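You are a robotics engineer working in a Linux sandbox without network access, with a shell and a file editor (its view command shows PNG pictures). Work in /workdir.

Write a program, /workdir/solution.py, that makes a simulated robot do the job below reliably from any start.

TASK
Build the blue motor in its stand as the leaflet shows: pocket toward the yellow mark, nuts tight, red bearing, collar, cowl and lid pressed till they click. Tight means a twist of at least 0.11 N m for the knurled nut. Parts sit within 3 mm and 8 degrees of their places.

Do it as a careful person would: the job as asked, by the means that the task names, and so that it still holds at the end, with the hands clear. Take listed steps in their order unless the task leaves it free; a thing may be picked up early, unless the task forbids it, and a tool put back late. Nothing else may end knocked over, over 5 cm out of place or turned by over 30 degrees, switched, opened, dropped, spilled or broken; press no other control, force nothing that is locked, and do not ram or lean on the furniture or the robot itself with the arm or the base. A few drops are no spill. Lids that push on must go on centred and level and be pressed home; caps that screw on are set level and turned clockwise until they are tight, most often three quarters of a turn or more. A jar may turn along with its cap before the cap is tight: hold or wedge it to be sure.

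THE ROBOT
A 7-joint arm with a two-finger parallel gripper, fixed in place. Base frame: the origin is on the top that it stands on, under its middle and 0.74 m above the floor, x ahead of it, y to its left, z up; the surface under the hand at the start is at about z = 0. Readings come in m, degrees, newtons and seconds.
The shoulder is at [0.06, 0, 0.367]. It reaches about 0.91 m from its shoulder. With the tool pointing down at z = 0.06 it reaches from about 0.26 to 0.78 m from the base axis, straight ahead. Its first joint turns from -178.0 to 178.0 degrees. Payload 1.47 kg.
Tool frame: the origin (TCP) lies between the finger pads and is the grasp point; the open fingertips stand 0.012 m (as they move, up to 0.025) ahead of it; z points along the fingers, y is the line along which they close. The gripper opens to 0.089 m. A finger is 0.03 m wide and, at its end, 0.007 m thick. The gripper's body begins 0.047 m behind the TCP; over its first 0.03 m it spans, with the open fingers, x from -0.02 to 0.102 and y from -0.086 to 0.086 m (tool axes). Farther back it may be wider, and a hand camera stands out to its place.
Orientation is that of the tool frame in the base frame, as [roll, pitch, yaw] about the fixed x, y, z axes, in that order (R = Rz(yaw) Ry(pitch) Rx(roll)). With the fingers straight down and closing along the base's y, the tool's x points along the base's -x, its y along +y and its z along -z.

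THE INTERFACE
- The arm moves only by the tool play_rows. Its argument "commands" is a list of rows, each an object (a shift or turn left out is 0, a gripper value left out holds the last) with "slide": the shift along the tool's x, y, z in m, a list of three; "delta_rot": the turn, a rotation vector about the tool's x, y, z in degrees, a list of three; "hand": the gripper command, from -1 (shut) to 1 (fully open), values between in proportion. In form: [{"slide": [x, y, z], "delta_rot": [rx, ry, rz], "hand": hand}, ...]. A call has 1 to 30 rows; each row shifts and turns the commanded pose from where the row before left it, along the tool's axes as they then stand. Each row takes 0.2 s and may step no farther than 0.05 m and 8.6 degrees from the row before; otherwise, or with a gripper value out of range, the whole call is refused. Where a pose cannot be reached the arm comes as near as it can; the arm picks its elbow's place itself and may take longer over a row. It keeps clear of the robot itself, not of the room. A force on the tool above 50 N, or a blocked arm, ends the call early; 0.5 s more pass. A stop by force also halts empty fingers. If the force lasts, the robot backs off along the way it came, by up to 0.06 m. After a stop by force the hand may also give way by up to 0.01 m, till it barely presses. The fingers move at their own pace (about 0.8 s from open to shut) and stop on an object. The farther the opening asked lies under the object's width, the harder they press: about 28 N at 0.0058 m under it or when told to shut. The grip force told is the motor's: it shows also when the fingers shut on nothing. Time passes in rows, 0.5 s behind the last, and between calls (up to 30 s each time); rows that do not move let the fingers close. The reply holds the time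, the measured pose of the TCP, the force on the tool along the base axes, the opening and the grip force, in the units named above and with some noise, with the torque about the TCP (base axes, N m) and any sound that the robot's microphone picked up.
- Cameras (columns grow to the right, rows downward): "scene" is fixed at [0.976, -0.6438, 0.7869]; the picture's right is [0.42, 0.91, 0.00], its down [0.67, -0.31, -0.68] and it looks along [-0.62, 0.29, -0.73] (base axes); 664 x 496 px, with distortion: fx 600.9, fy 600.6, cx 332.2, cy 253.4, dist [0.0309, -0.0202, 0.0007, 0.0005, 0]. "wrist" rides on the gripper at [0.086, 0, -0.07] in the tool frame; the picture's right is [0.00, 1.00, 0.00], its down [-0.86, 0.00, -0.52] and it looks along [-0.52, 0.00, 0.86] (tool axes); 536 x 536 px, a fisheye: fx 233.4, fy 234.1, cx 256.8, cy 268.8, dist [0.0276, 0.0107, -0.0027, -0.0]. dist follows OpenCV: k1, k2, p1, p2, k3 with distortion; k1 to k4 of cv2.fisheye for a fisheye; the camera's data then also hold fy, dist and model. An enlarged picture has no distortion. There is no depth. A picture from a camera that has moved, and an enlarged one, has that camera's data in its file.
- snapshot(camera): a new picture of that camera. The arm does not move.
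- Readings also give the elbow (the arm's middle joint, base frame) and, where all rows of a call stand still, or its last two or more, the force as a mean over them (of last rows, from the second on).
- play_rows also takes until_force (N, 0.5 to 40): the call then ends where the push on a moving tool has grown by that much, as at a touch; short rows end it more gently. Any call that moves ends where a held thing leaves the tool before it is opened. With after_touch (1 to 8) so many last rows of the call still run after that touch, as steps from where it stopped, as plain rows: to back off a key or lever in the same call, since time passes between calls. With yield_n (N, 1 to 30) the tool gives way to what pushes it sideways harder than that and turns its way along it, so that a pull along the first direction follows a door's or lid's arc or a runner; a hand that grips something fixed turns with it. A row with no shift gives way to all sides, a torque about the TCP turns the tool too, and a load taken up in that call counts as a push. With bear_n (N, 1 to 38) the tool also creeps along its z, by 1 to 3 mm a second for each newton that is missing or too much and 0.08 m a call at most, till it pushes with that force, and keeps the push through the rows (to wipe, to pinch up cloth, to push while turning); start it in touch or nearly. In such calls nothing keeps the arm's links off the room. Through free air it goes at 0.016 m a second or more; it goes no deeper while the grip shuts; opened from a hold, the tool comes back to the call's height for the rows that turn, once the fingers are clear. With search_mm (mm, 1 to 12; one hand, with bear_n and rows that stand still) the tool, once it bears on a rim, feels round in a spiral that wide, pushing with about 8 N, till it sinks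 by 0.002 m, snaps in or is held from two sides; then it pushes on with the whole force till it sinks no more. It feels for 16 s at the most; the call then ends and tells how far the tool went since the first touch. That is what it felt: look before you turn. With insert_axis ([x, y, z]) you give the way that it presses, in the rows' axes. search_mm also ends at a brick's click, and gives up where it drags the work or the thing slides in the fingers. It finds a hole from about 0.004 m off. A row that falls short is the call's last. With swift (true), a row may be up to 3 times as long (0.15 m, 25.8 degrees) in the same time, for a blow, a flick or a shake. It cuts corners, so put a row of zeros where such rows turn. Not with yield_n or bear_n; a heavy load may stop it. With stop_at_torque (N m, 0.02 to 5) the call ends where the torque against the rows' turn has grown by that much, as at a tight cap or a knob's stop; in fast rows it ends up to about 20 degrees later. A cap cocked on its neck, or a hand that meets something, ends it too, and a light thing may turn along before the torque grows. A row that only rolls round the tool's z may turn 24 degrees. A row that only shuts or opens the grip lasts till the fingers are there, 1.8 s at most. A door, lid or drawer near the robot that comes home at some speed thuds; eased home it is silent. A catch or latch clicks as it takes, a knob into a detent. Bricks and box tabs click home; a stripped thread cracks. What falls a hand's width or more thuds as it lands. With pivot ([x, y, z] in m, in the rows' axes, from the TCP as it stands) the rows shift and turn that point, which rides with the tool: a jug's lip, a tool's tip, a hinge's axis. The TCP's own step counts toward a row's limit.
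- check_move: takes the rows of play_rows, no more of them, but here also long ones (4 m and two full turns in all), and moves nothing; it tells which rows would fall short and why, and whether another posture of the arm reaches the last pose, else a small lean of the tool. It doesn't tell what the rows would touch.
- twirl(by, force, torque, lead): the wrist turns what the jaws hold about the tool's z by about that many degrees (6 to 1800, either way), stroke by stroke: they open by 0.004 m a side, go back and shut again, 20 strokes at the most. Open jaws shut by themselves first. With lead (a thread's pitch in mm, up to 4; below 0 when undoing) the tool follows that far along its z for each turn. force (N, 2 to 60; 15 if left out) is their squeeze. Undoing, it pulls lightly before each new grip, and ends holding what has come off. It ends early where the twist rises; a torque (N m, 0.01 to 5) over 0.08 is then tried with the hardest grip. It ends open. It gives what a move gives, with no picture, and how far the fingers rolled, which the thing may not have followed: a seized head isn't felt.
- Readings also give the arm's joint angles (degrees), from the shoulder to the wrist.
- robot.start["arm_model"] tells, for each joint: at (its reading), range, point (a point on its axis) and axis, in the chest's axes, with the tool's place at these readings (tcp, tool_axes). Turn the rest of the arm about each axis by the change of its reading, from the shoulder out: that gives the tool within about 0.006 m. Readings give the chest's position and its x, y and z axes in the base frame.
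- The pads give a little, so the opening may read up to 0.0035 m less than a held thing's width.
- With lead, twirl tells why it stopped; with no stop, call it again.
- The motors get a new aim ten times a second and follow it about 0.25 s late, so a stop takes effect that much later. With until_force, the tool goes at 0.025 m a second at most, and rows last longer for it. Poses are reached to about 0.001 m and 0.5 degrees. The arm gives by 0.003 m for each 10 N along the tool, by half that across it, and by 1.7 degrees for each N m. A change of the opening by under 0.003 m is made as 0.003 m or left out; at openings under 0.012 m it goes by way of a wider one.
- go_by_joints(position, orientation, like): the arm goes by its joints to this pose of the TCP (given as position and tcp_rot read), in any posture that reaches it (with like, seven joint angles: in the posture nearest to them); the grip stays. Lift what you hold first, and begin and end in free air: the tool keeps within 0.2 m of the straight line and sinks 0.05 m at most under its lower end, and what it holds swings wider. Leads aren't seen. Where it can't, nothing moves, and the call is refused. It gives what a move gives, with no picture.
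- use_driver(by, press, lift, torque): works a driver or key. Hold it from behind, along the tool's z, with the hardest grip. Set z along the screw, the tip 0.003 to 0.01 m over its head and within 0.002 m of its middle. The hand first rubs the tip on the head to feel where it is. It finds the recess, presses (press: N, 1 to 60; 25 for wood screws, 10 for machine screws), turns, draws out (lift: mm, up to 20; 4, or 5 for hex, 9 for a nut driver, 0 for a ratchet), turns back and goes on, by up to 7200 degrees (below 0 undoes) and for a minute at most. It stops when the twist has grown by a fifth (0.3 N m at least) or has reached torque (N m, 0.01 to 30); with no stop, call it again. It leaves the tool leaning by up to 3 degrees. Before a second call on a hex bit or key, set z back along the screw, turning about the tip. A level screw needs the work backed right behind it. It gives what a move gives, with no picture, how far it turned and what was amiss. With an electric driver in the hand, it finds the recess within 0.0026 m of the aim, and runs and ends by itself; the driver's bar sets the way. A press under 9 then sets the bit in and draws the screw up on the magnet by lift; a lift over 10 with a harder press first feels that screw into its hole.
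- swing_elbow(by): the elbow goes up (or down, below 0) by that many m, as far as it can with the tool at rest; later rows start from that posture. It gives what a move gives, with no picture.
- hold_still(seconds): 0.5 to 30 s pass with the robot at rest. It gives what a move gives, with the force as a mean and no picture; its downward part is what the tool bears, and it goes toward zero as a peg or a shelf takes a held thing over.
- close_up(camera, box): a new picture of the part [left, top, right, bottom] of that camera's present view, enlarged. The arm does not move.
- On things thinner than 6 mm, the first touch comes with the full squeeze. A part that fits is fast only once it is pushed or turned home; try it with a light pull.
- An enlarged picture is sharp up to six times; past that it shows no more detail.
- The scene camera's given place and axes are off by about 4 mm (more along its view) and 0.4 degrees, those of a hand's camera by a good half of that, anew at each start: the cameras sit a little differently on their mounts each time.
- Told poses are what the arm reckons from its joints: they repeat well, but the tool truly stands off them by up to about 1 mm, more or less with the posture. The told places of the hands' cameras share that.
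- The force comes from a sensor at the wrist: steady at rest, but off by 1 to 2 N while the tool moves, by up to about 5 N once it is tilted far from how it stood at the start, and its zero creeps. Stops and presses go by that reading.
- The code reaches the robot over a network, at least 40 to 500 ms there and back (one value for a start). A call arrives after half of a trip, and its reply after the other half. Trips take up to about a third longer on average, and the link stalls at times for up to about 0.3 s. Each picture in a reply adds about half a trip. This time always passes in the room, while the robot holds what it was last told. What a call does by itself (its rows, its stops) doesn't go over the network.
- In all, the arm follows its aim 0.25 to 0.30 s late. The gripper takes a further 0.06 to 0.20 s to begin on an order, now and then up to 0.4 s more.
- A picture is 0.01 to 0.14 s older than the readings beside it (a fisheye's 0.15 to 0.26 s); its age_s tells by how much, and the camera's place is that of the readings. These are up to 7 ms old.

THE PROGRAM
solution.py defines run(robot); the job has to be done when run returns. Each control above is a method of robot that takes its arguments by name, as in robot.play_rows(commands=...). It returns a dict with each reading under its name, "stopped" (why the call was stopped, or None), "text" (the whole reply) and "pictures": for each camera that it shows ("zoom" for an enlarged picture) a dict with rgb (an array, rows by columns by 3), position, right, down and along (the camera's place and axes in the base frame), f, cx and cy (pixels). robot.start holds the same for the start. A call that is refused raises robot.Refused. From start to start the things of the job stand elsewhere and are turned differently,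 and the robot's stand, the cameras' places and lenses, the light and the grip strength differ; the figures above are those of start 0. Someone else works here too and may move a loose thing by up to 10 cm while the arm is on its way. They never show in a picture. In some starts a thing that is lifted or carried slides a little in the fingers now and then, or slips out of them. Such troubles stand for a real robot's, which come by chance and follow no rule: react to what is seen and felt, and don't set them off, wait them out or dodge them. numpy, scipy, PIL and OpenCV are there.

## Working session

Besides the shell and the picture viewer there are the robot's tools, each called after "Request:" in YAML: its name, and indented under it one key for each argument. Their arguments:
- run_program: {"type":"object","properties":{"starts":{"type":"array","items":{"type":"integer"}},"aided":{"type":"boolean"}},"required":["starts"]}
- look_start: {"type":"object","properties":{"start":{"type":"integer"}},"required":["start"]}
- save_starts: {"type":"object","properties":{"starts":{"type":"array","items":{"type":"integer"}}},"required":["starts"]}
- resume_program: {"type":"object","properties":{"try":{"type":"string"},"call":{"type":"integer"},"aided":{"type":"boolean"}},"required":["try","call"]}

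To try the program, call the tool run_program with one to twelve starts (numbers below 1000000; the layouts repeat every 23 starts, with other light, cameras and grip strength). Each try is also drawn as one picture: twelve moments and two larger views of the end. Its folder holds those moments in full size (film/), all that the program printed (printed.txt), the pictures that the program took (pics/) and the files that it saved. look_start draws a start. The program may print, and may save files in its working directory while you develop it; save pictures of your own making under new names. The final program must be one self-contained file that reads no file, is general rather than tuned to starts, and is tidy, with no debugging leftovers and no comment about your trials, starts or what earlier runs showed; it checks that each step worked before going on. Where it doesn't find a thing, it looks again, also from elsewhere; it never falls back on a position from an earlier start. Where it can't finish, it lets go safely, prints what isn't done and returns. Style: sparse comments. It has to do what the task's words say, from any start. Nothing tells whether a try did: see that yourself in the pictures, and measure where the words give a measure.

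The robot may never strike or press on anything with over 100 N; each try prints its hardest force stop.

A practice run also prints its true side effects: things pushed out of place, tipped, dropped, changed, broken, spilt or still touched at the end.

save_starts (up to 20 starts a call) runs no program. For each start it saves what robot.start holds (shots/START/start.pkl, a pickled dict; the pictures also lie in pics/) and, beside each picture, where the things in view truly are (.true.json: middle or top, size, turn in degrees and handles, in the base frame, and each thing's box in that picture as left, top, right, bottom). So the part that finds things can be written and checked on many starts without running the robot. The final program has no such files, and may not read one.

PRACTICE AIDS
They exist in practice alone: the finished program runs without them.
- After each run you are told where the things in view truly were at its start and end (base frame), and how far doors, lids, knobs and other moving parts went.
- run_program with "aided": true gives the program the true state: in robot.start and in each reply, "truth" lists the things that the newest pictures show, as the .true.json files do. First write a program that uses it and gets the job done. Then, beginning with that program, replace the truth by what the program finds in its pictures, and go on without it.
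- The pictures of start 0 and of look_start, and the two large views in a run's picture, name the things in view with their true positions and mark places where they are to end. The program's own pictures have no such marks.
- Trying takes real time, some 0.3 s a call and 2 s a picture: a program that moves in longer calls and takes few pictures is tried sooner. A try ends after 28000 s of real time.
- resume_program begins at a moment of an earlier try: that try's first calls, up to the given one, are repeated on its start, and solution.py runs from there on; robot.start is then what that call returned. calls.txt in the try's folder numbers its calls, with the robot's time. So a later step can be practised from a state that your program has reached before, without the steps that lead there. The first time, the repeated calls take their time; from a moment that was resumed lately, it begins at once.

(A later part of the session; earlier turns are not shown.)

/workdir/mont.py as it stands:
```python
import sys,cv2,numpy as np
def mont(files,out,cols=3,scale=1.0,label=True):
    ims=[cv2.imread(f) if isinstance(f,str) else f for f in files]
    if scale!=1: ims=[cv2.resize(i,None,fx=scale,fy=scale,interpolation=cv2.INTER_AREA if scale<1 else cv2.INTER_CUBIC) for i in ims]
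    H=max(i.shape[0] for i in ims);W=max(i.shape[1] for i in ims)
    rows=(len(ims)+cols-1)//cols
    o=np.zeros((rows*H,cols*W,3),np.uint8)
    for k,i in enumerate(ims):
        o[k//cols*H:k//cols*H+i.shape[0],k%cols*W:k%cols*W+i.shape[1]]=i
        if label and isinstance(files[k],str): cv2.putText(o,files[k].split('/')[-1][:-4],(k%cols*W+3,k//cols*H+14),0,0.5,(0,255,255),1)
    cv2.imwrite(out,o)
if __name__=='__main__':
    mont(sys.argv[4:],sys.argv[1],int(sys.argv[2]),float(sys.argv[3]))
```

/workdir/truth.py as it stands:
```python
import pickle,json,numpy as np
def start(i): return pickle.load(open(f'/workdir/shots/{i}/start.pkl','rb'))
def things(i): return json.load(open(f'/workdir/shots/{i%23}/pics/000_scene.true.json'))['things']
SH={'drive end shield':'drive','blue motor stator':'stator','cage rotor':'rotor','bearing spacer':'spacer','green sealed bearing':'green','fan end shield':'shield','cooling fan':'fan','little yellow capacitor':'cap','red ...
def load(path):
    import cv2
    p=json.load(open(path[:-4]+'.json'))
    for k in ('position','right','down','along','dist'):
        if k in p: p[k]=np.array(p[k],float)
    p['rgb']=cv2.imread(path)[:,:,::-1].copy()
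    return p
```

```bash
cd /workdir && cat src/d_arm.py src/e_parts.py
```

```text
SHOULDER = np.array([0.06, 0.0, 0.367])
JAW_SPAN = 0.0888
FLIP = np.diag([1.0, -1.0, -1.0])


def azimuth(p):
    return bearing(np.asarray(p)[:2] - SHOULDER[:2])


def tip_reach(opening):
    """How far the fingertips stand ahead of the TCP: they swing on 55 mm links."""
    return np.sqrt(0.055 ** 2 - (opening / 2 - 0.009) ** 2) - 0.030


@dataclass
class Pose:
    """The TCP at p, the camera's side toward heading, the fingers tilted toward heading."""
    p: np.ndarray
    heading: float
    tilt: float = 0.0

    @property
    def axes(self):
        return turn("z", self.heading) @ FLIP @ turn("y", self.tilt)

    @property
    def roll(self):
        """About the angle of the last joint."""
        return wrap(self.heading - azimuth(self.p))

    def shifted(self, by):
        return Pose(self.p + by, self.heading, self.tilt)

    def at(self, z):
        return Pose(at_height(self.p, z), self.heading, self.tilt)

    def way_to(self, goal, step=0.04):
        """Poses on the way to goal; long ways bend round the base, and the last joint never passes its end."""
        length = np.linalg.norm(goal.p - self.p)
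        swing = azimuth(goal.p) - azimuth(self.p)
        spin = swing + goal.roll - self.roll
        n = int(max(length * 1.1 / step, np.hypot(spin, goal.tilt - self.tilt) / 8)) + 1
        poses = []
        for t in np.arange(1, n + 1) / n:
            p = self.p + t * (goal.p - self.p)
            if abs(swing) > 15:
                r = (1 - t) * apart(self.p, SHOULDER) + t * apart(goal.p, SHOULDER)
                p = at_height(SHOULDER + r * toward(azimuth(self.p) + t * swing), p[2])
            poses.append(Pose(p, self.heading + t * spin, self.tilt + t * (goal.tilt - self.tilt)))
        return poses


class Arm:
    def __init__(self, robot):
        self.robot = robot
        self.note(robot.start, lost_aim=True)

    def note(self, reply, lost_aim=False):
        self.reply = reply
        self.p = np.array(reply["position"])
        self.axes = Rotation.from_euler("xyz", reply["tcp_rot"], degrees=True).as_matrix()
        self.opening = reply["grip_width"]
        if lost_aim or reply["stopped"]:
            self.aim = (self.p, self.axes)
        return reply

    @property
    def pose(self):
        heading = bearing(self.axes[:, 1]) + 90
        return Pose(self.p, heading, np.degrees(np.arctan2(self.axes[2, 0], -self.axes[2, 2])))

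    def follow(self, poses, opening=None, **options):
        for first in range(0, len(poses), 28):
            rows = []
            for pose in poses[first:first + 28]:
                p, axes = self.aim
                rows.append({"slide": (axes.T @ (pose.p - p)).tolist(),
                             "delta_rot": Rotation.from_matrix(axes.T @ pose.axes).as_rotvec(degrees=True).tolist()})
                self.aim = (pose.p, pose.axes)
            if opening is not None:
                rows[0]["hand"] = 2 * opening / JAW_SPAN - 1
            if self.note(self.robot.play_rows(commands=rows, **options))["stopped"]:
                return False
        return True

    def move(self, *goals, step=0.04, **options):
        poses = [self.pose]
        for goal in goals:
            poses += poses[-1].way_to(goal, step)
        return self.follow(poses[1:], **options)

    def settle(self):
        """In free air the reading tells where the robot's own aim lies, to within its steps."""
        p, axes = self.aim
        twist = Rotation.from_matrix(axes.T @ self.axes).as_rotvec()
        shift = self.p - p
        self.aim = (p + shift * (1.0 if np.linalg.norm(shift) > 1.2 * MM else 0.3),
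                    axes @ Rotation.from_rotvec(twist * (1.0 if np.linalg.norm(twist) > 0.012 else 0.3)).as_matrix())

    def rest(self, seconds=0.5):
        return self.note(self.robot.hold_still(seconds=seconds))

    def elbow_out(self):
        return float(np.cross(toward(azimuth(self.p)), np.array(self.reply["elbow"]) - SHOULDER)[2])

    def raise_elbow(self):
        if abs(self.elbow_out()) > 0.05:
            self.note(self.robot.swing_elbow(by=0.2), lost_aim=True)

    def grip(self, opening):
        return self.note(self.robot.play_rows(commands=[{"hand": float(np.clip(2 * opening / JAW_SPAN - 1, -1, 1))}]))

    def bear(self, force, seconds, **options):
        """Pushes straight down with that force."""
        rows = [{"slide": [0, 0, 0]}] * round(seconds / 0.2)
        return self.note(self.robot.play_rows(commands=rows, bear_n=force, **options), lost_aim=True)

    def unwind(self):
        """Turns the last joint back to its middle."""
        pose, by = self.pose, self.reply["joint angles"][6]
        n = int(abs(by) / 8) + 1
        return self.follow([Pose(pose.p, pose.heading + by * (k + 1) / n) for k in range(n)])
def post(radius, top, x=0.0, y=0.0, half=0.0):
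    """Solids are rows of x, y, yaw, half sides, corner radius and top."""
    return np.array([x * MM, y * MM, 0, half * MM, half * MM, radius * MM, top * MM])


def placed_solids(solids, p, yaw):
    solids = np.array(solids)
    solids[:, :2] = solids[:, :2] @ turn("z", yaw)[:2, :2].T + p[:2]
    return solids + [0, 0, yaw, 0, 0, 0, p[2]]


@dataclass(eq=False)
class Kind:
    """A part's drawing. It is gripped across width, with the fingertips tips above its foot.

    Where it matters, the hand's heading is the part's turn plus across, give or take whole periods.
    """
    name: str
    radius: float
    height: float
    width: float
    tips: float
    edges: list
    solids: list = None
    period: float = 0.0
    across: float = 0.0

    def __post_init__(self):
        self.solids = self.solids or [post(self.radius, self.height)]
        self.radius, self.height, self.width, self.tips = np.array([self.radius, self.height, self.width, self.tips]) * MM
        self.edges = np.vstack(self.edges)


ROD = 26.5
POCKET = 49.5
DRIVE = Kind("drive end shield", 45, 79, 80, 58,
             [circle(7.6, 4, DARK), circle(14.7, 12.2, ANY), side(31.85, -20, 20, 9, LIGHT)],
             [post(0, 12, half=32), *(post(5, 79, *c) for c in corners(ROD))], period=90, across=45)
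RED_BEARING = Kind("red bearing", 13, 8, 26, 4,
                   [circle(10.63, 8, RED), circle(7.14, 8, less(RED)), circle(5.22, 8, DARK)])
STATOR = Kind("stator", 64, 50, 62, 34,
              [circle(31, 50, BLUE), circle(28.6, 50, DARK), circle(17.2, 38.3, DARK), circle(13.1, 31, DARK, y=-POCKET)],
              [post(31.5, 50), post(15, 31, y=-POCKET)], period=90)
ROTOR = Kind("rotor", 16.5, 128, 8, 88, [circle(14.5, 80, LIGHT), circle(1.35, 128, LIGHT, count=12)],
             [post(16.5, 80), post(5, 128)])
SPACER = Kind("spacer", 7.5, 7, 15, 3.5, [circle(7.4, 6.3, YELLOW), circle(4.26, 6.3, DARK)])
GREEN_BEARING = Kind("green bearing", 11, 7, 22, 2,
                     [circle(8.8, 7, GREEN), circle(6.07, 7, less(GREEN)), circle(4.17, 7, DARK)])
SHIELD = Kind("fan end shield", 45, 17, 64, 4.5,
              [circle(5.13, 17, DARK), side(31.85, -28, 28, 10.7, LIGHT), *(circle(3.6, 10.7, DARK, *c, 30) for c in corners(ROD))],
              [post(0, 11, half=32), post(26, 14), post(13, 17)], period=90)
NUT = Kind("knurled nut", 8, 14, 16, 8, [circle(7.4, 14, YELLOW), circle(2.8, 14, DARK)])
FAN = Kind("fan", 22.5, 12.5, 44, 1, [circle(3.2, 12.4, DARK), circle(22.5, 1.7, LIGHT)])
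COLLAR = Kind("collar", 7.5, 8, 15, 2.5, [circle(7.5, 7.5, WARM), circle(3.18, 7.5, DARK)])
COWL = Kind("cowl", 28.5, 36, 57, 20, [*(circle(r, 36.3, LIGHT) for r in (11.6, 16.6, 21.5)),
                                        *(circle(r, 36.3, DARK) for r in (14.3, 19.3, 24.3))])
CAPACITOR = Kind("capacitor", 13, 44, 22, 32, [circle(8, 44.2, LIGHT), circle(11, 41.3, YELLOW)])
LID = Kind("lid", 15, 18, 30, 7, [circle(14, 18, LIGHT)])
KINDS = (DRIVE, RED_BEARING, STATOR, ROTOR, SPACER, GREEN_BEARING, SHIELD, NUT, FAN, COLLAR, COWL, CAPACITOR, LID)
MOTOR = Kind("motor", 64, 145, 0, 0, [circle(1, 0, ANY)], [post(3, 120, half=32), post(29, 146), post(15, 100, y=-POCKET)])
REST = Kind("rotor rest", 54, 48, 0, 0, [side(27.5, -22, 22, 48, WARM)], [post(0, 8, half=39), post(0, 49, half=29)], period=90)

STAND_EDGES = np.vstack([circle(12, 40, DARK), side(39.85, -14, 14, 40, WARM), side(65.7, -45, 45, 5.2, BLUE),
                         *(circle(5, 10, LIGHT, *c, 24) for c in corners(56))])
STAND_SOLIDS = [post(0, 6, half=66), post(0, 49, half=40), *(post(6, 11, *c) for c in corners(56))]
ROBOT_SOLIDS = np.array([[0, 0.047, 0, 0.137, 0.173, 0, 0.1], [*SHOULDER[:2], 0, 0, 0, 0.065, 0.42]])


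@dataclass(eq=False)
class Part:
    """A part with the middle of its foot at p."""
    kind: Kind
    p: np.ndarray
    yaw: float = 0.0

    @property
    def solids(self):
        return placed_solids(self.kind.solids, self.p, self.yaw)


def best_place(view, edges, p, yaws, span, cell):
    """The place and turn near p at which the edges stand out most."""
    shifts = Grid(p, span, span, cell).points(p[2]).reshape(-1, 1, 3)
    best = (-np.inf, p, yaws[0])
    for yaw in yaws:
        trial = np.repeat(placed(edges[::2], 0, turn("z", yaw))[None], len(shifts), 0)
        trial[..., :3] += shifts
        strength = edge_strength(view, trial, 0.7 * cell)
        if strength.max() > best[0]:
            best = (strength.max(), shifts[strength.argmax(), 0], yaw)
    return best[1:]


def fit_place(views, edges, p, yaw):
    """Place, turn and quality of a drawing in these views; one view leaves the height as given."""
    def scene(x):
        return [(view, placed(edges, x[:3] * MM, turn("z", x[3]))) for view in views]

    x, quality = fit_edges(scene, np.r_[p / MM, yaw], prior=np.array([0, 0, 0.3 if len(views) > 1 else 100, 0.05]))
    return x[:3] * MM, x[3], quality
```

```bash
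cd /workdir && cat src/f_eye.py src/g_grasp.py src/h_find.py
```

```text
class Eye:
    """The wrist camera."""

    def __init__(self, arm):
        self.arm = arm
        self.lens = arm.robot.start["pictures"]["wrist"]
        self.place = arm.axes.T @ (self.lens["position"] - arm.p)
        self.axes = arm.axes.T @ np.array([self.lens[k] for k in ("right", "down", "along")]).T
        self.gain = colour_gain(self.lens["rgb"])
        self.mount = np.zeros(6)

    def wide(self):
        return View(self.arm.robot.snapshot(camera="wrist")["pictures"]["wrist"], self.gain, self.mount)

    def local(self, points):
        return ((points - self.arm.p) @ self.arm.axes - self.place) @ self.axes

    def enlarged(self, middle, half):
        u, v = np.clip(middle, half, self.lens["rgb"].shape[0] - 1 - half)
        reply = self.arm.robot.close_up(camera="wrist", box=[u - half, v - half, u + half, v + half])
        return View(reply["pictures"]["zoom"], self.gain, self.mount)

    def look(self, point, radius):
        q = self.local(point)
        return self.enlarged(project(self.lens, q), np.clip(1.1 * self.lens["f"] * radius / np.linalg.norm(q), 45, 150))

    def sweep(self, middle, half_x, half_y, yaw):
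        """A sharp picture of this part of the bench, put together from enlargements."""
        uv = project(self.lens, self.local(Grid(middle, half_x, half_y, 0.01, yaw).points(0.01))).reshape(-1, 2)
        low, high = uv.min(0), uv.max(0)
        counts = np.ceil((high - low) / 125).astype(int)
        half = max(45, ((high - low) / counts).max() / 2 + 3)
        tiles = [low + (np.array(k) + 0.5) * (high - low) / counts for k in np.ndindex(*counts)]
        tiles = [tile for tile in tiles if (np.abs(uv - tile) < half).all(1).sum() > 12]
        views = sorted((self.enlarged(tile, half) for tile in tiles), key=lambda view: view.picture["f"])
        return stitched([self.wide(), *views], Grid(middle, half_x + 0.06, half_y + 0.06, 0.5 * MM, yaw))

    def above(self, point, heading, z):
        """The pose that has the camera straight over point."""
        return Pose(at_height(point - self.place[0] * toward(heading), z), heading)


def stand_candidates(view, grid):
    r, g, b = np.moveaxis(view.plan(grid, 0.04) + 1, -1, 0)
    wood = (r > 1.13 * g) & (r < 1.7 * g) & (g > 1.2 * b) & (g < 2.1 * b) & (r > 90)
    score = grid.ring_mean(wood, 0.015, 0.038) - grid.ring_mean(wood, 0.062, 0.075) - 0.5 * grid.ring_mean(wood, 0, 0.008)
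    return grid.peaks(score, 0.2, 0.07, 3)


def mark_yaw(view, middle):
    """The turn of the stand, whose -y side bears the yellow mark, and how much of the mark shows."""
    def yellow(yaw):
        r, g, b = np.moveaxis(view.plan(Grid(middle - 0.055 * toward(yaw + 90), 0.025, 0.008, MM, yaw), 0.004), -1, 0)
        return ((g > 0.8 * r) & (g > 1.7 * b) & (r > 130)).mean()

    share, yaw = max((yellow(yaw), yaw) for yaw in range(-180, 180, 2))
    return yaw, share


def calibrate(views, middle, yaw):
    """The stand's place and turn, and the camera's mount, from views of the stand from several sides."""
    seen = [fit_place([view], STAND_EDGES, *best_place(view, STAND_EDGES, middle, yaw + np.array([-3, 0, 3]), 12 * MM, MM))
            for view in views]

    def scene(x):
        for view in views:
            view.set_mount(np.r_[x[3:6] * MM, np.radians(x[6:9])])
        edges = placed(STAND_EDGES, at_height(x * MM, 0), turn("z", x[2]))
        return [(view, edges) for view in views]

    def misses(x):
        return np.concatenate([(view.project(edges[::5, :3]) - uv).ravel() for (view, edges), uv in zip(scene(x), spots)])

    spots = [view.project(placed(STAND_EDGES[::5], p, turn("z", a))[:, :3]) for view, (p, a, _) in zip(views, seen)]
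    start = np.r_[middle[:2] / MM, yaw, np.zeros(6)]
    rough = least_squares(lambda x: np.r_[misses(x), 10 * x[3:6], 100 * x[6:9]], start, loss="soft_l1", f_scale=3).x
    x, quality = fit_edges(scene, rough, (2.5, 1.5, 0.8, 0.5))
    return at_height(x * MM, 0), x[2], np.r_[x[3:6] * MM, np.radians(x[6:9])], quality
TRAVEL = 0.19
MAX_ROLL = 125
LEAFLET_SLOPE = 1.54


@cache
def hand_points(width, opening):
    """Points of the hand in the tool frame, with the room that the fingers sweep as they shut."""
    tip, inner, outer = tip_reach(width) / MM, width / 2 / MM, opening / 2 / MM
    boxes = [(-15.5, 15.5, inner, outer + 7, tip - 12, tip, 3.5), (-15.5, 15.5, inner, outer + 7, tip - 42, tip - 12, 7),
             (-8, 8, outer, outer + 13, tip - 40, tip - 9, 6), (-15, 15, outer, outer + 19, tip - 55, tip - 38, 8),
             (-10, 10, outer, outer + 33, -45, -30, 8), (-10, 10, 0, min(outer + 54, 89), -85, -42, 10),
             (-24, 34, 0, 54, -70, -45, 8), (-39, 39, 0, 54, -140, -70, 18), (-60, -33, 0, 19, -122, -83, 10),
             (34, 76, 0, 25, -80, -57, 12), (74, 114, 0, 18, -104, -66, 10)]
    half = np.vstack([np.stack(np.meshgrid(*(np.linspace(a, b, int((b - a) / step) + 2) for a, b in zip(box[::2], box[1::2]))),
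                               -1).reshape(-1, 3) for *box, step in boxes])
    return np.vstack([half, half * [1, -1, 1]]) * MM


def wrist(pose):
    """The end of the tool's axis and the sixth joint, which sits beside it on the shoulder's side."""
    z = pose.axes[:, 2]
    end = pose.p - 0.247 * z
    out = toward(azimuth(pose.p)) if apart(end, SHOULDER) < 0.4 else end - SHOULDER
    out = out - (out @ z) * z
    return end, end - 0.076 * out / np.linalg.norm(out)


def reachable(pose):
    joint = wrist(pose)[1]
    return abs(pose.roll) <= MAX_ROLL and np.linalg.norm(joint - SHOULDER) < 0.637 and apart(joint, SHOULDER) > 0.14 \
        and (joint - SHOULDER) @ toward(azimuth(pose.p)) > 0.1


@dataclass
class Room:
    """What stands on the bench: upright solids, and the leaflet, which rises behind a line."""
    solids: np.ndarray
    leaflet: np.ndarray
    back: np.ndarray

    def distance(self, points):
        s = self.solids
        reach = np.hypot(s[:, 3], s[:, 4]) + s[:, 5] + 0.08
        s = s[((s[:, :2] + reach[:, None] > points[:, :2].min(0)) & (s[:, :2] - reach[:, None] < points[:, :2].max(0))).all(1)]
        dx, dy = points[:, None, 0] - s[:, 0], points[:, None, 1] - s[:, 1]
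        cos, sin = np.cos(np.radians(s[:, 2])), np.sin(np.radians(s[:, 2]))
        aside = np.hypot(np.maximum(np.abs(dx * cos + dy * sin) - s[:, 3], 0), np.maximum(np.abs(dy * cos - dx * sin) - s[:, 4], 0))
        gap = np.hypot(np.maximum(aside - s[:, 5], 0), np.maximum(points[:, None, 2] - s[:, 6], 0)).min(1, initial=0.08)
        before = (points[:, 2] - LEAFLET_SLOPE * (points - self.leaflet) @ self.back) / np.hypot(1, LEAFLET_SLOPE)
        return np.minimum(gap, before)

    def clearance(self, pose, width, opening):
        hand = hand_points(width, opening) @ pose.axes.T + pose.p
        if hand[:, 2].min() < 0:
            return 0.0
        end, joint = wrist(pose)
        links = np.vstack([np.linspace(pose.p - 0.16 * pose.axes[:, 2], end, 5), np.linspace(joint, 0.6 * joint + 0.4 * SHOULDER, 8)])
        links = links[links[:, 2] < 0.22]
        return min(self.distance(hand).min(), self.distance(links).min() - 0.055 if len(links) else 1.0)


@dataclass
class Grasp:
    pose: Pose
    width: float
    opening: float
    plain: bool


def grasp_pose(p, width, tips, heading, tilt, offset):
    """The pose that has the axis at p cross the pads offset from their middle, 4 mm behind their ends."""
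    axes = Pose(p, heading, tilt).axes
    tip = tip_reach(width)
    crossing = axes @ [offset, 0, tip - 4 * MM]
    lowest = min((axes @ [x, 0, tip])[2] for x in (-15.5 * MM, 15.5 * MM))
    return Pose(at_height(p - crossing, p[2] + tips - lowest), heading, tilt)


def grasp_choices(part, plain):
    """Costs and figures of the ways to grip a part. A plain grasp is upright and centred, fit for assembly."""
    kind, az = part.kind, azimuth(part.p)
    if kind.period and (plain or kind is not STATOR):
        headings = [part.yaw + kind.across + k * kind.period for k in range(int(360 / kind.period))]
    else:
        headings = [az + k for k in range(-120, 121, 10)]
    holds = [(0, kind.width, kind.tips, heading) for heading in headings]
    leans = [(0, 0.0)]
    if not plain:
        low = kind.height < 0.02
        if low and kind is not SHIELD:
            holds = [(cost, kind.width, tips, heading) for cost, tips in ((0, MM), (2, kind.height - 5 * MM)) for heading in headings]
        if kind is SHIELD:
            holds += [(4, 0.026, 0.0135, az + k) for k in range(-120, 121, 10)]
        if low and kind.width < 0.035:
            leans += [(0, offset * MM) for offset in (-12, -9, -5, 5, 9, 12)]
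        leans += [(tilt, -np.sign(tilt) * min(abs(tilt) / 2, 11 if low else 5) * MM) for tilt in (-30, -22, -15, -8, 10, 20, 30, 38, 45, 52)]
    return sorted((cost + abs(wrap(heading - az)) / 60 + abs(tilt) / 10 + abs(offset) / 0.004 + (gap < 0.01),
                   width, tips, heading, tilt, offset, min(width + gap, JAW_SPAN))
                  for cost, width, tips, heading in holds for tilt, offset in leans for gap in (0.013, 0.007)
                  if not (tilt and cost == 2))


def plan_grasp(part, room, plain, suits=lambda heading: True, margin=1.5 * MM):
    best, best_cost = None, np.inf
    for cost, width, tips, heading, tilt, offset, opening in grasp_choices(part, plain):
        if cost > best_cost:
            break
        pose = grasp_pose(part.p, width, tips, heading, tilt, offset)
        if suits(heading) and reachable(pose) and reachable(pose.shifted(0.16 * UP)):
            clearance = room.clearance(pose, width, opening)
            cost += max(0.0, 8 * MM - clearance) / MM
            if clearance >= margin and cost < best_cost:
                best, best_cost = Grasp(pose, width, opening, plain), cost
    return best
# What each part looks like from above: colour, height, inner and outer radius (mm), and whether the colour is there.
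LOOKS = {
    DRIVE: [("white", 12, 16, 25, 1), ("white", 9, 28, 31, 1), ("white", 4, 0, 4.5, 0), ("white", 9, 48, 54, 0), ("white", 4, 9, 12, 1)],
    RED_BEARING: [("red", 8, 7.8, 10, 1), ("red", 8, 0, 5, 0), ("red", 8, 12.5, 16, 0)],
    STATOR: [("orange", 44, 20, 24, 1), ("blue", 50, 28.5, 31, 1), ("orange", 44, 0, 12, 0)],
    ROTOR: [("white", 80, 6, 13.5, 1), ("white", 80, 17, 21, 0)],
    SPACER: [("yellow", 7, 5, 7, 1), ("yellow", 7, 0, 3.8, 0), ("yellow", 7, 9, 12, 0)],
    GREEN_BEARING: [("green", 7, 6.6, 8.3, 1), ("green", 7, 0, 5, 0), ("green", 7, 10, 14, 0)],
    SHIELD: [("white", 13, 7, 31, 1), ("white", 17, 0, 4, 0), ("white", 11, 48, 54, 0), ("bench", 17, 0, 4, 0)],
    NUT: [("yellow", 14, 3.4, 6.8, 1), ("yellow", 14, 0, 2, 0), ("yellow", 14, 9, 12, 0)],
    FAN: [("white", 8, 5, 20, 1), ("white", 8, 26, 30, 0)],
    COLLAR: [("orange", 8, 4.2, 7, 1), ("orange", 8, 0, 2, 0), ("orange", 8, 10, 13, 0)],
    COWL: [("blue", 36, 0, 6, 1), ("blue", 36, 24.5, 27, 1), ("blue", 36, 33, 38, 0)],
    CAPACITOR: [("yellow", 44, 0, 3, 1), ("yellow", 44, 3, 9.5, 1), ("yellow", 44, 13.5, 17, 0)],
    LID: [("grey", 18, 0, 12.5, 1), ("grey", 18, 18, 22, 0), ("dark", 18, 0, 12.5, 0)],
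    REST: [("wood", 48, 9, 26, 1), ("wood", 48, 0, 4, 0), ("wood", 8, 58, 66, 0)],
}


def ramp(x, low, high):
    return np.clip((x - low) / (high - low), 0, 1)


def colours(rgb):
    """How much each pixel is of each colour."""
    hue, saturation, value = np.moveaxis(cv2.cvtColor(rgb, cv2.COLOR_RGB2HSV), -1, 0)

    def tint(middle, spread):
        return ramp(np.abs(wrap(hue - middle)), spread + 6, spread)

    return {"red": tint(0, 14) * ramp(saturation, 0.2, 0.35),
            "orange": tint(24, 11) * ramp(saturation, 0.35, 0.5) * ramp(value, 60, 110),
            "yellow": tint(52, 13) * ramp(saturation, 0.15, 0.3) * ramp(value, 100, 140),
            "wood": tint(33, 10) * ramp(saturation, 0.25, 0.35) * ramp(value, 70, 100),
            "green": tint(142, 16) * ramp(saturation, 0.28, 0.38) * ramp(value, 110, 135),
            "blue": tint(212, 14) * ramp(saturation, 0.28, 0.4),
            "white": ramp(saturation, 0.28, 0.18) * ramp(rgb.min(-1), 105, 130),
            "grey": np.maximum(ramp(saturation, 0.16, 0.1), 1 - tint(144, 35)) * ramp(saturation, 0.3, 0.2) * ramp(value, 160, 135),
            "dark": ramp(value, 50, 35),
            "bench": tint(144, 28) * ramp(saturation, 0.08, 0.13) * ramp(saturation, 0.45, 0.38) * ramp(value, 50, 70)}


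def likeness(view, grid, kinds):
    """For each kind, how well its look fits at each cell of the grid."""
    shares = colours(view.rgb)
    pixels = cache(lambda z: np.clip(view.project(grid.points(z * MM)), -9, 1e4).astype(np.float32))
    plan = cache(lambda colour, z: cv2.remap(shares[colour].astype(np.float32), pixels(z), None, cv2.INTER_LINEAR))
    scores = {}
    for kind in kinds:
        scores[kind] = view.holds(pixels(LOOKS[kind][0][1]), 8).astype(np.float32)
        for colour, z, inner, outer, there in LOOKS[kind]:
            share = grid.ring_mean(plan(colour, z), inner * MM, outer * MM)
            scores[kind] *= share if there else 1 - share
    return scores


def sight(view, kind, p, span=2 * MM):
    """The part of this kind that fits best at p, and the quality of the fit."""
    yaws = np.arange(0, 360 if kind is STATOR else kind.period or 1, 3)
    if kind.period:
        p, _ = best_place(view, kind.edges, p, yaws[::3], span + 2 * MM, 1.5 * MM)
    p, yaw, quality = fit_place([view], kind.edges, *best_place(view, kind.edges, p, yaws, span, 0.75 * MM))
    return Part(kind, at_height(p, 0), yaw), quality


def spot_parts(view, grid, allowed):
    """Scores and parts that may stand in this view."""
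    found = []
    for kind, score in likeness(view, grid, LOOKS).items():
        for like, xy in grid.peaks(score * allowed, 0.15, max(0.012, 0.7 * kind.radius), 7 if kind in (NUT, SPACER) else 3):
            part, quality = sight(view, kind, at_height(xy, 0))
            found.append((np.sqrt(like) * quality, part))
    return found
```

```bash
cd /workdir && cat src/i_bench.py exp1.py exp2.py dev.py
```

```text
class Trouble(Exception):
    pass


@dataclass
class Held:
    """A part in the hand: its foot in the tool frame, and its turn against the hand's heading."""
    kind: Kind
    foot: np.ndarray
    yaw: float
    grasp: Grasp
    opening: float


class Bench:
    """Knows what stands where, and picks up and sets down loose parts."""

    def __init__(self, robot):
        self.arm = Arm(robot)
        self.eye = Eye(self.arm)
        self.loose, self.built, self.fixtures = [], [], []
        self.held = None

    def room(self, without=None, extra=()):
        parts = [part for part in (*self.loose, *self.built, *self.fixtures, *extra) if part is not without]
        solids = np.vstack([ROBOT_SOLIDS, placed_solids(STAND_SOLIDS, self.stand, self.yaw), *(part.solids for part in parts)])
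        return Room(solids, self.leaflet, toward(self.yaw + 90))

    def go(self, *poses, **options):
        if not self.arm.move(*poses, **options):
            raise Trouble(f"the arm was stopped: {self.arm.reply['stopped']}")
        self.arm.settle()

    def travel(self, goal):
        """Up, across and down to goal."""
        arm = self.arm
        z = TRAVEL + (max(0.0, -(arm.axes @ self.held.foot)[2] - 0.03) if self.held else 0.0)
        self.go(arm.pose.at(max(z, arm.p[2])), goal.at(max(z, goal.p[2])))
        arm.raise_elbow()
        if goal.p[2] < z:
            self.go(goal)

    def find_stand(self):
        arm, eye = self.arm, self.eye
        grid = Grid([0.45, 0], 0.5, 0.75, 2 * MM)
        found = [c for picture in arm.robot.start["pictures"].values()
                 for c in stand_candidates(View(picture, colour_gain(picture["rgb"])), grid)]
        middle = at_height(max(found, key=lambda c: c[0])[1], 0)
        az = azimuth(middle)
        top = eye.above(middle, az, 0.36)
        arm.raise_elbow()
        self.go(arm.pose.at(0.36), Pose(top.p, az + np.clip(arm.pose.roll, -120, 120)), top)
        arm.raise_elbow()
        arm.rest()
        eye.gain = colour_gain(eye.wide().picture["rgb"])
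        view = eye.look(at_height(middle, 0.04), 0.13)
        middle = at_height(stand_candidates(view, Grid(middle, 0.09, 0.09, MM))[0][1], 0)
        yaw, _ = mark_yaw(view, middle)
        views = []
        for roll, over in ((-100, True), (-100, False), (0, False), (0, True), (100, True), (100, False)):
            self.go(eye.above(middle, az + roll, 0.175) if over else Pose(at_height(middle, 0.175), az + roll))
            arm.raise_elbow()
            arm.rest()
            views.append(eye.look(at_height(middle, 0.02), 0.08))
        self.stand, self.yaw, eye.mount, quality = calibrate(views, middle, yaw)
        if quality < 0.5:
            raise Trouble("the stand could not be measured")

    def viewpoint(self, p):
        az, r = azimuth(p), apart(p, SHOULDER)
        if r > 0.33:
            return Pose(at_height(SHOULDER + np.clip(r - 0.085, 0.3, 0.68) * toward(az), TRAVEL), az)
        aside = -60 if toward(az + 90) @ toward(self.yaw + 90) > 0 else 60
        return Pose(at_height(SHOULDER + 0.29 * toward(az), TRAVEL), az + aside)

    def look_at(self, part, spare=0.0):
        self.arm.rest()
        return self.eye.look(part.p + 0.6 * part.kind.height * UP, 1.2 * part.kind.radius + spare + 0.2 * part.kind.height)

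    def measure(self, part):
        """Looks at a part from above and corrects its place; gives the view, or None if it is not there."""
        self.travel(self.viewpoint(part.p))
        view = self.look_at(part, 0.01)
        edges = part.kind.edges
        yaws = part.yaw + np.arange(-9, 10, 3) if part.kind.period else [0.0]
        p, yaw, quality = fit_place([view], edges, *best_place(view, edges, part.p, yaws, 6 * MM, 0.75 * MM))
        if quality < 0.3:
            return None
        part.p, part.yaw = at_height(p, 0), yaw
        return view

    def lift(self, part, grasp, first_view):
        """Grips a part; False if it has moved or was missed."""
        arm, kind = self.arm, part.kind
        self.travel(grasp.pose.shifted((kind.height - kind.tips + 0.03) * UP))
        arm.grip(grasp.opening)
        view = self.look_at(part)
        if fit_place([view], kind.edges, part.p, part.yaw)[2] < 0.25:
            return False
        p, yaw, _ = fit_place([first_view, view], kind.edges, part.p, part.yaw)
        pose = grasp.pose.shifted(at_height(p - part.p, 0))
        part.p = at_height(p, 0)
        self.go(pose.shifted(0.008 * UP), step=0.015)
        if not arm.move(pose, step=0.003, until_force=8):
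            return False
        arm.grip(0)
        arm.rest()
        if abs(arm.opening - grasp.width) > 0.0045:
            arm.grip(grasp.opening)
            return False
        self.held = Held(kind, (part.p - arm.p) @ arm.axes * [1, 0, 1], part.yaw - arm.pose.heading, grasp, arm.opening)
        self.loose.remove(part)
        return True

    def holding_at(self, foot, heading):
        """The pose that brings the held part's foot to this place."""
        tilt = self.held.grasp.pose.tilt
        return Pose(foot - Pose(foot, heading, tilt).axes @ self.held.foot, heading, tilt)

    @property
    def foot(self):
        return self.arm.p + self.arm.axes @ self.held.foot

    def let_go(self, gap=0.008):
        arm, held = self.arm, self.held
        part = Part(held.kind, self.foot, arm.pose.heading + held.yaw)
        arm.grip(held.opening + gap)
        self.held = None
        self.go(arm.pose.shifted((held.kind.height - held.kind.tips + 0.005) * UP), step=0.01)
        return part

    def free_spot(self, part, grasp):
        """A bare place near a part where this grasp can set it down and a plain one can take it up later."""
        kind = part.kind
        room = self.room(part, [Part(MOTOR, self.stand, self.yaw)])
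        spots = Grid(self.stand, 0.3, 0.18, 0.015, self.yaw).points(0).reshape(-1, 3)
        radius = np.linalg.norm(spots[:, :2] - SHOULDER[:2], axis=1)
        gap = np.minimum(room.distance(spots + MM * UP) - kind.radius, 0.035)
        good = (radius > 0.3) & (radius < 0.64) & (gap > 0.015) & (np.linalg.norm(spots - self.stand, axis=1) > 0.12)
        spots, cost = spots[good], (np.linalg.norm(spots - part.p, axis=1) - 15 * gap)[good]
        for spot in spots[np.argsort(cost)][:60]:
            spin = azimuth(spot) - azimuth(part.p)
            pose = Pose(spot + turn("z", spin) @ (grasp.pose.p - part.p), grasp.pose.heading + spin, grasp.pose.tilt)
            there = Part(kind, spot, part.yaw + spin)
            if self.bare(spot, kind.radius + 0.015) and reachable(pose) \
                    and self.room(part).clearance(pose, grasp.width, grasp.opening) > 0.008 \
                    and plan_grasp(there, room, True, self.suits(there), 0.008):
                return spot, pose.heading
        return None

    def suits(self, part):
        """The stator has to be held so that the last joint can turn its pocket to the mark."""
        return lambda heading: part.kind is not STATOR or abs(wrap(self.yaw + heading - part.yaw - azimuth(self.stand))) < MAX_ROLL

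    def set_down(self, spot, heading):
        arm = self.arm
        self.travel(self.holding_at(spot + 0.012 * UP, heading))
        arm.move(self.holding_at(spot - 0.001 * UP, heading), step=0.0012, until_force=3)
        part = self.let_go()
        part.p[2] = 0
        self.loose.append(part)

    def fetch(self, part, view):
        """Brings a part that is too far, too near or hemmed in to a free spot."""
        grasp = plan_grasp(part, self.room(part), False)
        spot = grasp and self.free_spot(part, grasp)
        if spot and self.lift(part, grasp, view):
            self.set_down(*spot)

    def take(self, kind):
        for _ in range(6):
            part = min((part for part in self.loose if part.kind is kind), key=lambda part: apart(part.p, self.stand))
            view = self.measure(part)
            if view is None:
                raise Trouble(f"{kind.name} not seen")
            grasp = plan_grasp(part, self.room(part), True, self.suits(part))
            if grasp is None:
                self.fetch(part, view)
            elif self.lift(part, grasp, view):
                return
        raise Trouble(f"the {kind.name} could not be picked up")

    def bare(self, p, radius):
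        return True

    def gather(self):
        """Fetches early what the growing motor or the arm's reach would put out of a plain grasp."""
        for part in sorted(self.loose, key=lambda part: KINDS.index(part.kind)):
            motor = [Part(MOTOR, self.stand, self.yaw)] * (part.kind is not DRIVE)
            later = Bench.__new__(Bench)
            later.__dict__.update(self.__dict__, loose=[p for p in self.loose if KINDS.index(p.kind) >= KINDS.index(part.kind)])
            if not plan_grasp(part, later.room(part, motor), True, self.suits(part), 0.003):
                view = self.measure(part)
                if view is not None:
                    self.fetch(part, view)
import pickle,os,time
np.set_printoptions(precision=1,suppress=True,linewidth=200)
TR={'drive end shield':DRIVE,'blue motor stator':STATOR,'cage rotor':ROTOR,'bearing spacer':SPACER,'green sealed bearing':GREEN_BEARING,'fan end shield':SHIELD,'cooling fan':FAN,'little yellow capacitor':CAPACITOR,'red sealed bearing':RED_BEARING,'knurled nut':NUT,'fan collar':COLLAR,'blue fan cowl':COWL,'pocket lid':LID}
ALL=KINDS+(REST,)
class Proxy:
    def __init__(s,r): s.r=r; s.n=0; s.start=r.start; s.Refused=r.Refused; s.last=None
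    def __getattr__(s,k):
        f=getattr(s.r,k)
        def g(**a):
            s.n+=1; s.last=f(**a); return s.last
        return g
def extra(r):
    return ' | '.join(l for l in r['text'].split('\n') if not l.startswith(('time','position','tcp_rot','ft_force','moment','grip_','joint','elbow','chest','truth')))[:400]
class X(Bench):
    def rel(s,p): return (np.array(p)-s.stand)@turn('z',s.yaw)*1000
    def say(s,tag):
        a=s.arm; r=a.reply
        print(f'[{s.R.n}] {tag}:',*(('foot',s.rel(s.foot)) if s.held else ('tips',s.rel(a.p-tip_reach(a.opening)*UP))),'w %.1f'%(a.opening*1000),extra(r))
    def setup(s):
        s.find_stand(); s.h0=azimuth(s.stand)+wrap(s.yaw-azimuth(s.stand),90)
        s.leaflet=s.stand+0.215*toward(s.yaw+90); s.fixtures=[Part(REST,s.stand+turn('z',s.yaw)@[0.16,0.065,0],s.yaw)]
    def lift(s,part,g,v):
        p0=part.p.copy(); ok=Bench.lift(s,part,g,v); print(f'[{s.R.n}] lift',part.kind.name,ok,g.plain,'tilt',g.pose.tilt,'roll %.0f'%g.pose.roll,'w %.1f'%(s.arm.opening*1000),(part.p-p0)*1000,s.held and s.held.foot*1000,s.arm.reply['stopped'] or '')
        return ok
    def at(s,x,y,z): return s.stand+turn('z',s.yaw)@np.array([x,y,z])*MM
    def put(s,x,y,z,h,force=8,t=4):
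        a,e=s.arm,s.eye; k=s.held.kind
        s.travel(s.holding_at(s.at(x,y,z+12),h)); a.rest()
        e.look(s.foot+k.height*0.5*UP,max(0.03,k.radius*1.1))
        a.move(s.holding_at(s.at(x,y,z),h),step=0.005); s.say('above')
        a.bear(force,t,yield_n=3); s.say('borne')
    def drop(s): s.built.append(s.let_go())
    def check(s,name):
        a,e=s.arm,s.eye
        s.travel(e.above(s.stand,s.h0,0.2)); a.rest(); e.look(at_height(s.stand,0.08),0.065)
        for t in s.R.last['truth']:
            if apart(t['centre'],s.stand)<0.07 and TR.get(t['name']) is name: print('   truth',t['name'],s.rel(t['centre']),t['foot_top_z'],t['tilt'],t['yaw'])
    def press(s,z,w,force,x=0,y=0,h=None):
        a=s.arm; h=s.h0 if h is None else h
        a.grip(w); s.travel(Pose(s.at(x,y,z+4)+tip_reach(w)*UP,h))
        for f in force: a.bear(f,2,yield_n=3); s.say('press %d'%f)
    def sq(s,across=0):
        az=azimuth(s.stand); return az+wrap(s.yaw-s.held.yaw-az,90)
    def drive(s): s.take(DRIVE); s.put(0,0,51,s.sq()); s.drop(); s.check(DRIVE)
    def red(s): s.take(RED_BEARING); s.put(0,0,54,s.h0); s.drop(); s.check(RED_BEARING); s.press(56,0,(5,15,25,35)); s.check(RED_BEARING)
    def stator(s): s.take(STATOR); s.put(0,0,55,s.yaw-s.held.yaw); s.drop(); s.check(STATOR)
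    def rotor(s): s.take(ROTOR); s.put(0,0,54,s.h0,t=6); s.drop(); s.check(ROTOR)
    def spacer(s): s.take(SPACER); s.put(0,0,146,s.h0,force=5,t=6); s.drop(); s.check(SPACER)
    def green(s): s.take(GREEN_BEARING); s.put(0,0,146,s.h0,force=5,t=6); s.drop(); s.check(GREEN_BEARING)
    def shield(s): s.take(SHIELD); s.put(0,0,146,s.sq(),t=6); s.drop(); s.check(SHIELD)
    def nut(s,i):
        a=s.arm; x,y=corners(ROD)[i]
        s.take(NUT); s.put(x+2*(i==2),y,123,s.h0,force=4,t=3)
        if s.foot[2]>0.114: a.bear(8,1,search_mm=3); s.say('search')
        for k in range(5):
            r=a.note(s.R.twirl(by=1800,lead=0.8,torque=0.15,force=15),lost_aim=True); s.say('twirl')
            if r['stopped']: break
        if i==3:
            for tq in (0.15,0.2,0.25,0.3,0.4):
                r=a.note(s.R.twirl(by=180,lead=0.8,torque=tq,force=15),lost_aim=True); s.say('tq %g'%tq); a.rest(); s.eye.look(s.foot,0.03)
                for t in s.R.last['truth']:
                    if t['name']=='knurled nut' and apart(t['centre'],s.foot)<0.01: print('    nut',s.rel(t['centre']),t['yaw'])
        s.drop(); s.go(a.pose.at(0.19)); a.unwind(); s.press(122,0,(3,),x,y)
    def nut0(s): s.nut(0)
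    def nut1(s): s.nut(1)
    def nut2(s): s.nut(2)
    def nut3(s): s.nut(3)
    def fan(s): s.take(FAN); s.put(0,0,142,s.h0,force=5); s.arm.bear(12,1); s.say('12'); s.drop(); s.check(FAN)
    def collar(s):
        s.take(COLLAR); s.put(0,0,142,s.h0,force=5)
        for f in (15,25,35): s.arm.bear(f,2,yield_n=3); s.say('press %d'%f)
        s.drop(); s.check(COLLAR)
    def collar2(s): s.press(137,0.0085,(5,15,25,35),0.8,-0.8); s.check(COLLAR)
    def cowl(s):
        s.take(COWL); s.put(0.8,-0.8,142,s.h0,force=5); s.drop(); s.check(COWL); s.press(150,0,(5,15,25,35)); s.check(COWL)
    def cap(s): s.take(CAPACITOR); s.put(-3.6,-POCKET-0.6,84,s.yaw-90,force=5); s.drop(); s.check(CAPACITOR)
    def lid(s): s.take(LID); s.put(-3.6,-POCKET-0.6,102,s.yaw-90,force=5); s.drop(); s.check(LID); s.press(102,0,(5,15,25,35),-4,-POCKET-5,s.yaw-90); s.check(LID)
STEPS='setup gather drive red stator rotor spacer green shield nut0 nut1 nut2 nut3 fan collar collar2 cowl cap lid'.split()
RESUME='/workdir/runs/016_start16/after_collar_447.pkl'
def run(robot):
    R=Proxy(robot); first=0
    pk=lambda L:[(ALL.index(p.kind),p.p,p.yaw) for p in L]
    if RESUME:
        s=X.__new__(X); s.__dict__.update(pickle.load(open(RESUME,'rb'))); first=s.i; R.n=s.n; s.held=None
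        for k in ('loose','built','fixtures'): setattr(s,k,[Part(ALL[i],p,y) for i,p,y in getattr(s,k)])
        s.arm=Arm(R); s.arm.aim=s.aim; s.eye=Eye.__new__(Eye); s.eye.__dict__.update(s.eyed); s.eye.arm=s.arm
    else:
        s=X(R)
        s.loose=[Part(TR[t['name']],at_height(t['centre'],0)+(0.0163*toward(t['yaw']+90) if 'stator' in t['name'] else 0),t['yaw']) for t in robot.start['truth'] if t['name'] in TR]
    s.R=R
    for i in range(first,len(STEPS)):
        getattr(s,STEPS[i])()
        d={k:getattr(s,k) for k in ('stand','yaw','h0','leaflet')}
        d.update(i=i+1,n=R.n,aim=s.arm.aim,loose=pk(s.loose),built=pk(s.built),fixtures=pk(s.fixtures),eyed={k:v for k,v in s.eye.__dict__.items() if k!='arm'})
        pickle.dump(d,open(f'after_{STEPS[i]}_{R.n}.pkl','wb'))
import pickle,os,time
np.set_printoptions(precision=1,suppress=True,linewidth=200)
TR={'drive end shield':DRIVE,'blue motor stator':STATOR,'cage rotor':ROTOR,'bearing spacer':SPACER,'green sealed bearing':GREEN_BEARING,'fan end shield':SHIELD,'cooling fan':FAN,'little yellow capacitor':CAPACITOR,'red sealed bearing':RED_BEARING,'knurled nut':NUT,'fan collar':COLLAR,'blue fan cowl':COWL,'pocket lid':LID}
ALL=KINDS+(REST,)
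class Proxy:
    def __init__(s,r): s.r=r; s.n=0; s.start=r.start; s.Refused=r.Refused; s.last=None
    def __getattr__(s,k):
        f=getattr(s.r,k)
        def g(**a):
            s.n+=1; s.last=f(**a); return s.last
        return g
def extra(r):
    return ' | '.join(l for l in r['text'].split('\n') if not l.startswith(('time','position','tcp_rot','ft_force','moment','grip_','joint','elbow','chest','truth')))[:400]
class X(Bench):
    def rel(s,p): return (np.array(p)-s.stand)@turn('z',s.yaw)*1000
    def say(s,tag):
        a=s.arm; r=a.reply
        print(f'[{s.R.n}] {tag}:',*(('foot',s.rel(s.foot)) if s.held else ('tips',s.rel(a.p-tip_reach(a.opening)*UP))),'w %.1f'%(a.opening*1000),extra(r))
    def setup(s):
        s.find_stand(); s.h0=azimuth(s.stand)+wrap(s.yaw-azimuth(s.stand),90)
        s.leaflet=s.stand+0.215*toward(s.yaw+90); s.fixtures=[Part(REST,s.stand+turn('z',s.yaw)@[0.16,0.065,0],s.yaw)]
    def lift(s,part,g,v):
        p0=part.p.copy(); ok=Bench.lift(s,part,g,v); print(f'[{s.R.n}] lift',part.kind.name,ok,g.plain,'tilt',g.pose.tilt,'roll %.0f'%g.pose.roll,'w %.1f'%(s.arm.opening*1000),(part.p-p0)*1000,s.held and s.held.foot*1000,s.arm.reply['stopped'] or '')
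        return ok
    def at(s,x,y,z): return s.stand+turn('z',s.yaw)@np.array([x,y,z])*MM
    def put(s,x,y,z,h,force=8,t=4):
        a,e=s.arm,s.eye; k=s.held.kind
        s.travel(s.holding_at(s.at(x,y,z+12),h)); a.rest()
        e.look(s.foot+k.height*0.5*UP,max(0.03,k.radius*1.1))
        a.move(s.holding_at(s.at(x,y,z),h),step=0.005); s.say('above')
        a.bear(force,t,yield_n=3); s.say('borne')
    def drop(s): s.built.append(s.let_go())
    def check(s,name):
        a,e=s.arm,s.eye
        s.travel(e.above(s.stand,s.h0,0.2)); a.rest(); e.look(at_height(s.stand,0.08),0.065)
        for t in s.R.last['truth']:
            if apart(t['centre'],s.stand)<0.07 and TR.get(t['name']) is name: print('   truth',t['name'],s.rel(t['centre']),t['foot_top_z'],t['tilt'],t['yaw'])
    def press(s,z,w,force,x=0,y=0,h=None):
        a=s.arm; h=s.h0 if h is None else h
        a.grip(w); s.travel(Pose(s.at(x,y,z+4)+tip_reach(w)*UP,h))
        for f in force: a.bear(f,2,yield_n=3); s.say('press %d'%f)
    def sq(s,across=0):
        az=azimuth(s.stand); return az+wrap(s.yaw-s.held.yaw-az,90)
    def drive(s): s.take(DRIVE); s.put(0,0,51,s.sq()); s.drop(); s.check(DRIVE)
    def red(s): s.take(RED_BEARING); s.put(0,0,54,s.h0); s.drop(); s.check(RED_BEARING); s.press(56,0,(5,15,25,35)); s.check(RED_BEARING)
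    def stator(s): s.take(STATOR); s.put(0,0,55,s.yaw-s.held.yaw); s.drop(); s.check(STATOR)
    def rotor(s): s.take(ROTOR); s.put(0,0,54,s.h0,t=6); s.drop(); s.check(ROTOR)
    def spacer(s): s.take(SPACER); s.put(0,0,146,s.h0,force=5,t=6); s.drop(); s.check(SPACER)
    def green(s): s.take(GREEN_BEARING); s.put(0,0,146,s.h0,force=5,t=6); s.drop(); s.check(GREEN_BEARING)
    def shield(s): s.take(SHIELD); s.put(0,0,146,s.sq(),t=6); s.drop(); s.check(SHIELD)
    def nut(s,i):
        a=s.arm; x,y=corners(ROD)[i]
        s.take(NUT); s.put(x+2*(i==2),y,123,s.h0,force=4,t=3)
        if s.foot[2]>0.114: a.bear(8,1,search_mm=3); s.say('search')
        for k in range(5):
            r=a.note(s.R.twirl(by=1800,lead=0.8,torque=0.15,force=15),lost_aim=True); s.say('twirl')
            if r['stopped']: break
        if i==3:
            for tq in (0.15,0.2,0.25,0.3,0.4):
                r=a.note(s.R.twirl(by=180,lead=0.8,torque=tq,force=15),lost_aim=True); s.say('tq %g'%tq); a.rest(); s.eye.look(s.foot,0.03)
                for t in s.R.last['truth']:
                    if t['name']=='knurled nut' and apart(t['centre'],s.foot)<0.01: print('    nut',s.rel(t['centre']),t['yaw'])
        s.drop(); s.go(a.pose.at(0.19)); a.unwind(); s.press(122,0,(3,),x,y)
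    def nut0(s): s.nut(0)
    def nut1(s): s.nut(1)
    def nut2(s): s.nut(2)
    def nut3(s): s.nut(3)
    def fan(s): s.take(FAN); s.put(0,0,142,s.h0,force=5); s.arm.bear(12,1); s.say('12'); s.drop(); s.check(FAN)
    def collar(s):
        s.take(COLLAR); s.put(0,0,142,s.h0,force=5)
        for f in (15,25,35): s.arm.bear(f,2,yield_n=3); s.say('press %d'%f)
        s.drop(); s.check(COLLAR)
    def collar2(s): s.press(137,0.0085,(5,15,25,35),0.8,-0.8); s.check(COLLAR)
    def cowl(s):
        s.take(COWL); s.put(0.8,-0.8,142,s.h0,force=5); s.drop(); s.check(COWL); s.press(150,0,(5,15,25,35)); s.check(COWL)
    def cap(s): s.take(CAPACITOR); s.put(-3.6,-POCKET-0.6,84,s.yaw-90,force=5); s.drop(); s.check(CAPACITOR)
    def lid(s): s.take(LID); s.put(-3.6,-POCKET-0.6,102,s.yaw-90,force=5); s.drop(); s.check(LID); s.press(102,0,(5,15,25,35),-4,-POCKET-5,s.yaw-90); s.check(LID)
def run(robot):
    R=Proxy(robot); s=X(R); s.R=R; s.setup(); out=[]
    pk=lambda v:dict(v.picture,rgb=np.clip(v.rgb,0,255).astype(np.uint8),position=v.origin,right=v.axes[:,0],down=v.axes[:,1],along=v.axes[:,2])
    for x in (-0.26,0.02,0.3):
        c=s.at(x*1000,0,0); az=azimuth(c)
        s.travel(Pose(at_height(SHOULDER+np.clip(apart(c,SHOULDER)-0.04,0.33,0.64)*toward(az),0.33),az)); s.arm.rest()
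        n=R.n; out.append(('sweep',c,pk(s.eye.sweep(c,0.16,0.235,s.yaw))))
    P=[Part(TR[t['name']],at_height(t['centre'],0)+(0.0163*toward(t['yaw']+90) if 'stator' in t['name'] else 0),t['yaw']) for t in robot.start['truth'] if t['name'] in TR]
    for p in sorted(P,key=lambda p:azimuth(p.p)):
        s.travel(s.viewpoint(p.p)); s.arm.rest(); out.append((p.kind.name,p.p,pk(s.eye.look(p.p+0.5*p.kind.height*UP,0.075))))
    pickle.dump((s.stand,s.yaw,s.eye.gain,out),open('gather.pkl','wb'))
import glob,pickle,sys
for f in sorted(glob.glob('/workdir/src/[a-y]_*.py')): exec(compile(open(f).read(),f,'exec'))
from truth import *
from mont import mont
np.set_printoptions(precision=3,suppress=True,linewidth=150)
def draw(view,edges,s=1):
    im=np.clip(view.rgb,0,255).astype(np.uint8)[:,:,::-1].copy()
    if s!=1: im=cv2.resize(im,None,fx=s,fy=s,interpolation=cv2.INTER_CUBIC)
    for u,v in view.project(edges[:,:3]): cv2.circle(im,(int(((u+.5)*s-.5)*16),int(((v+.5)*s-.5)*16)),12,(255,0,255),-1,cv2.LINE_AA,4)
    return im
def grid_img(view,o,ex,ey,x0,x1,y0,y1,s,grid=5,gamma=0.8):
    xs=np.arange(x0,x1,s);ys=np.arange(y0,y1,s)
    X,Y=np.meshgrid(xs,ys)
    im=view.sample(view.project(o+(X[...,None]*np.array(ex)+Y[...,None]*np.array(ey))/1000))[:,:,::-1]
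    im=(255*np.clip(im/255.,0,1)**gamma).astype(np.uint8).copy()
    if grid:
        ov=im.copy()
        for x in range(int(np.ceil(x0/grid))*grid,int(x1),grid):
            c=int(round((x-x0)/s)); cv2.line(ov,(c,0),(c,len(ys)),(0,0,255),1)
        for y in range(int(np.ceil(y0/grid))*grid,int(y1),grid):
            c=int(round((y-y0)/s)); cv2.line(ov,(0,c),(len(xs),c),(0,0,255),1)
        im=cv2.addWeighted(im,0.75,ov,0.25,0)
        for x in range(int(np.ceil(x0/grid/2))*grid*2,int(x1),grid*2): cv2.putText(im,str(x),(int((x-x0)/s)-8,10),0,0.35,(255,255,0),1)
        for y in range(int(np.ceil(y0/grid/2))*grid*2,int(y1),grid*2): cv2.putText(im,str(-y),(0,int((y-y0)/s)+3),0,0.35,(255,255,0),1)
    return im
```

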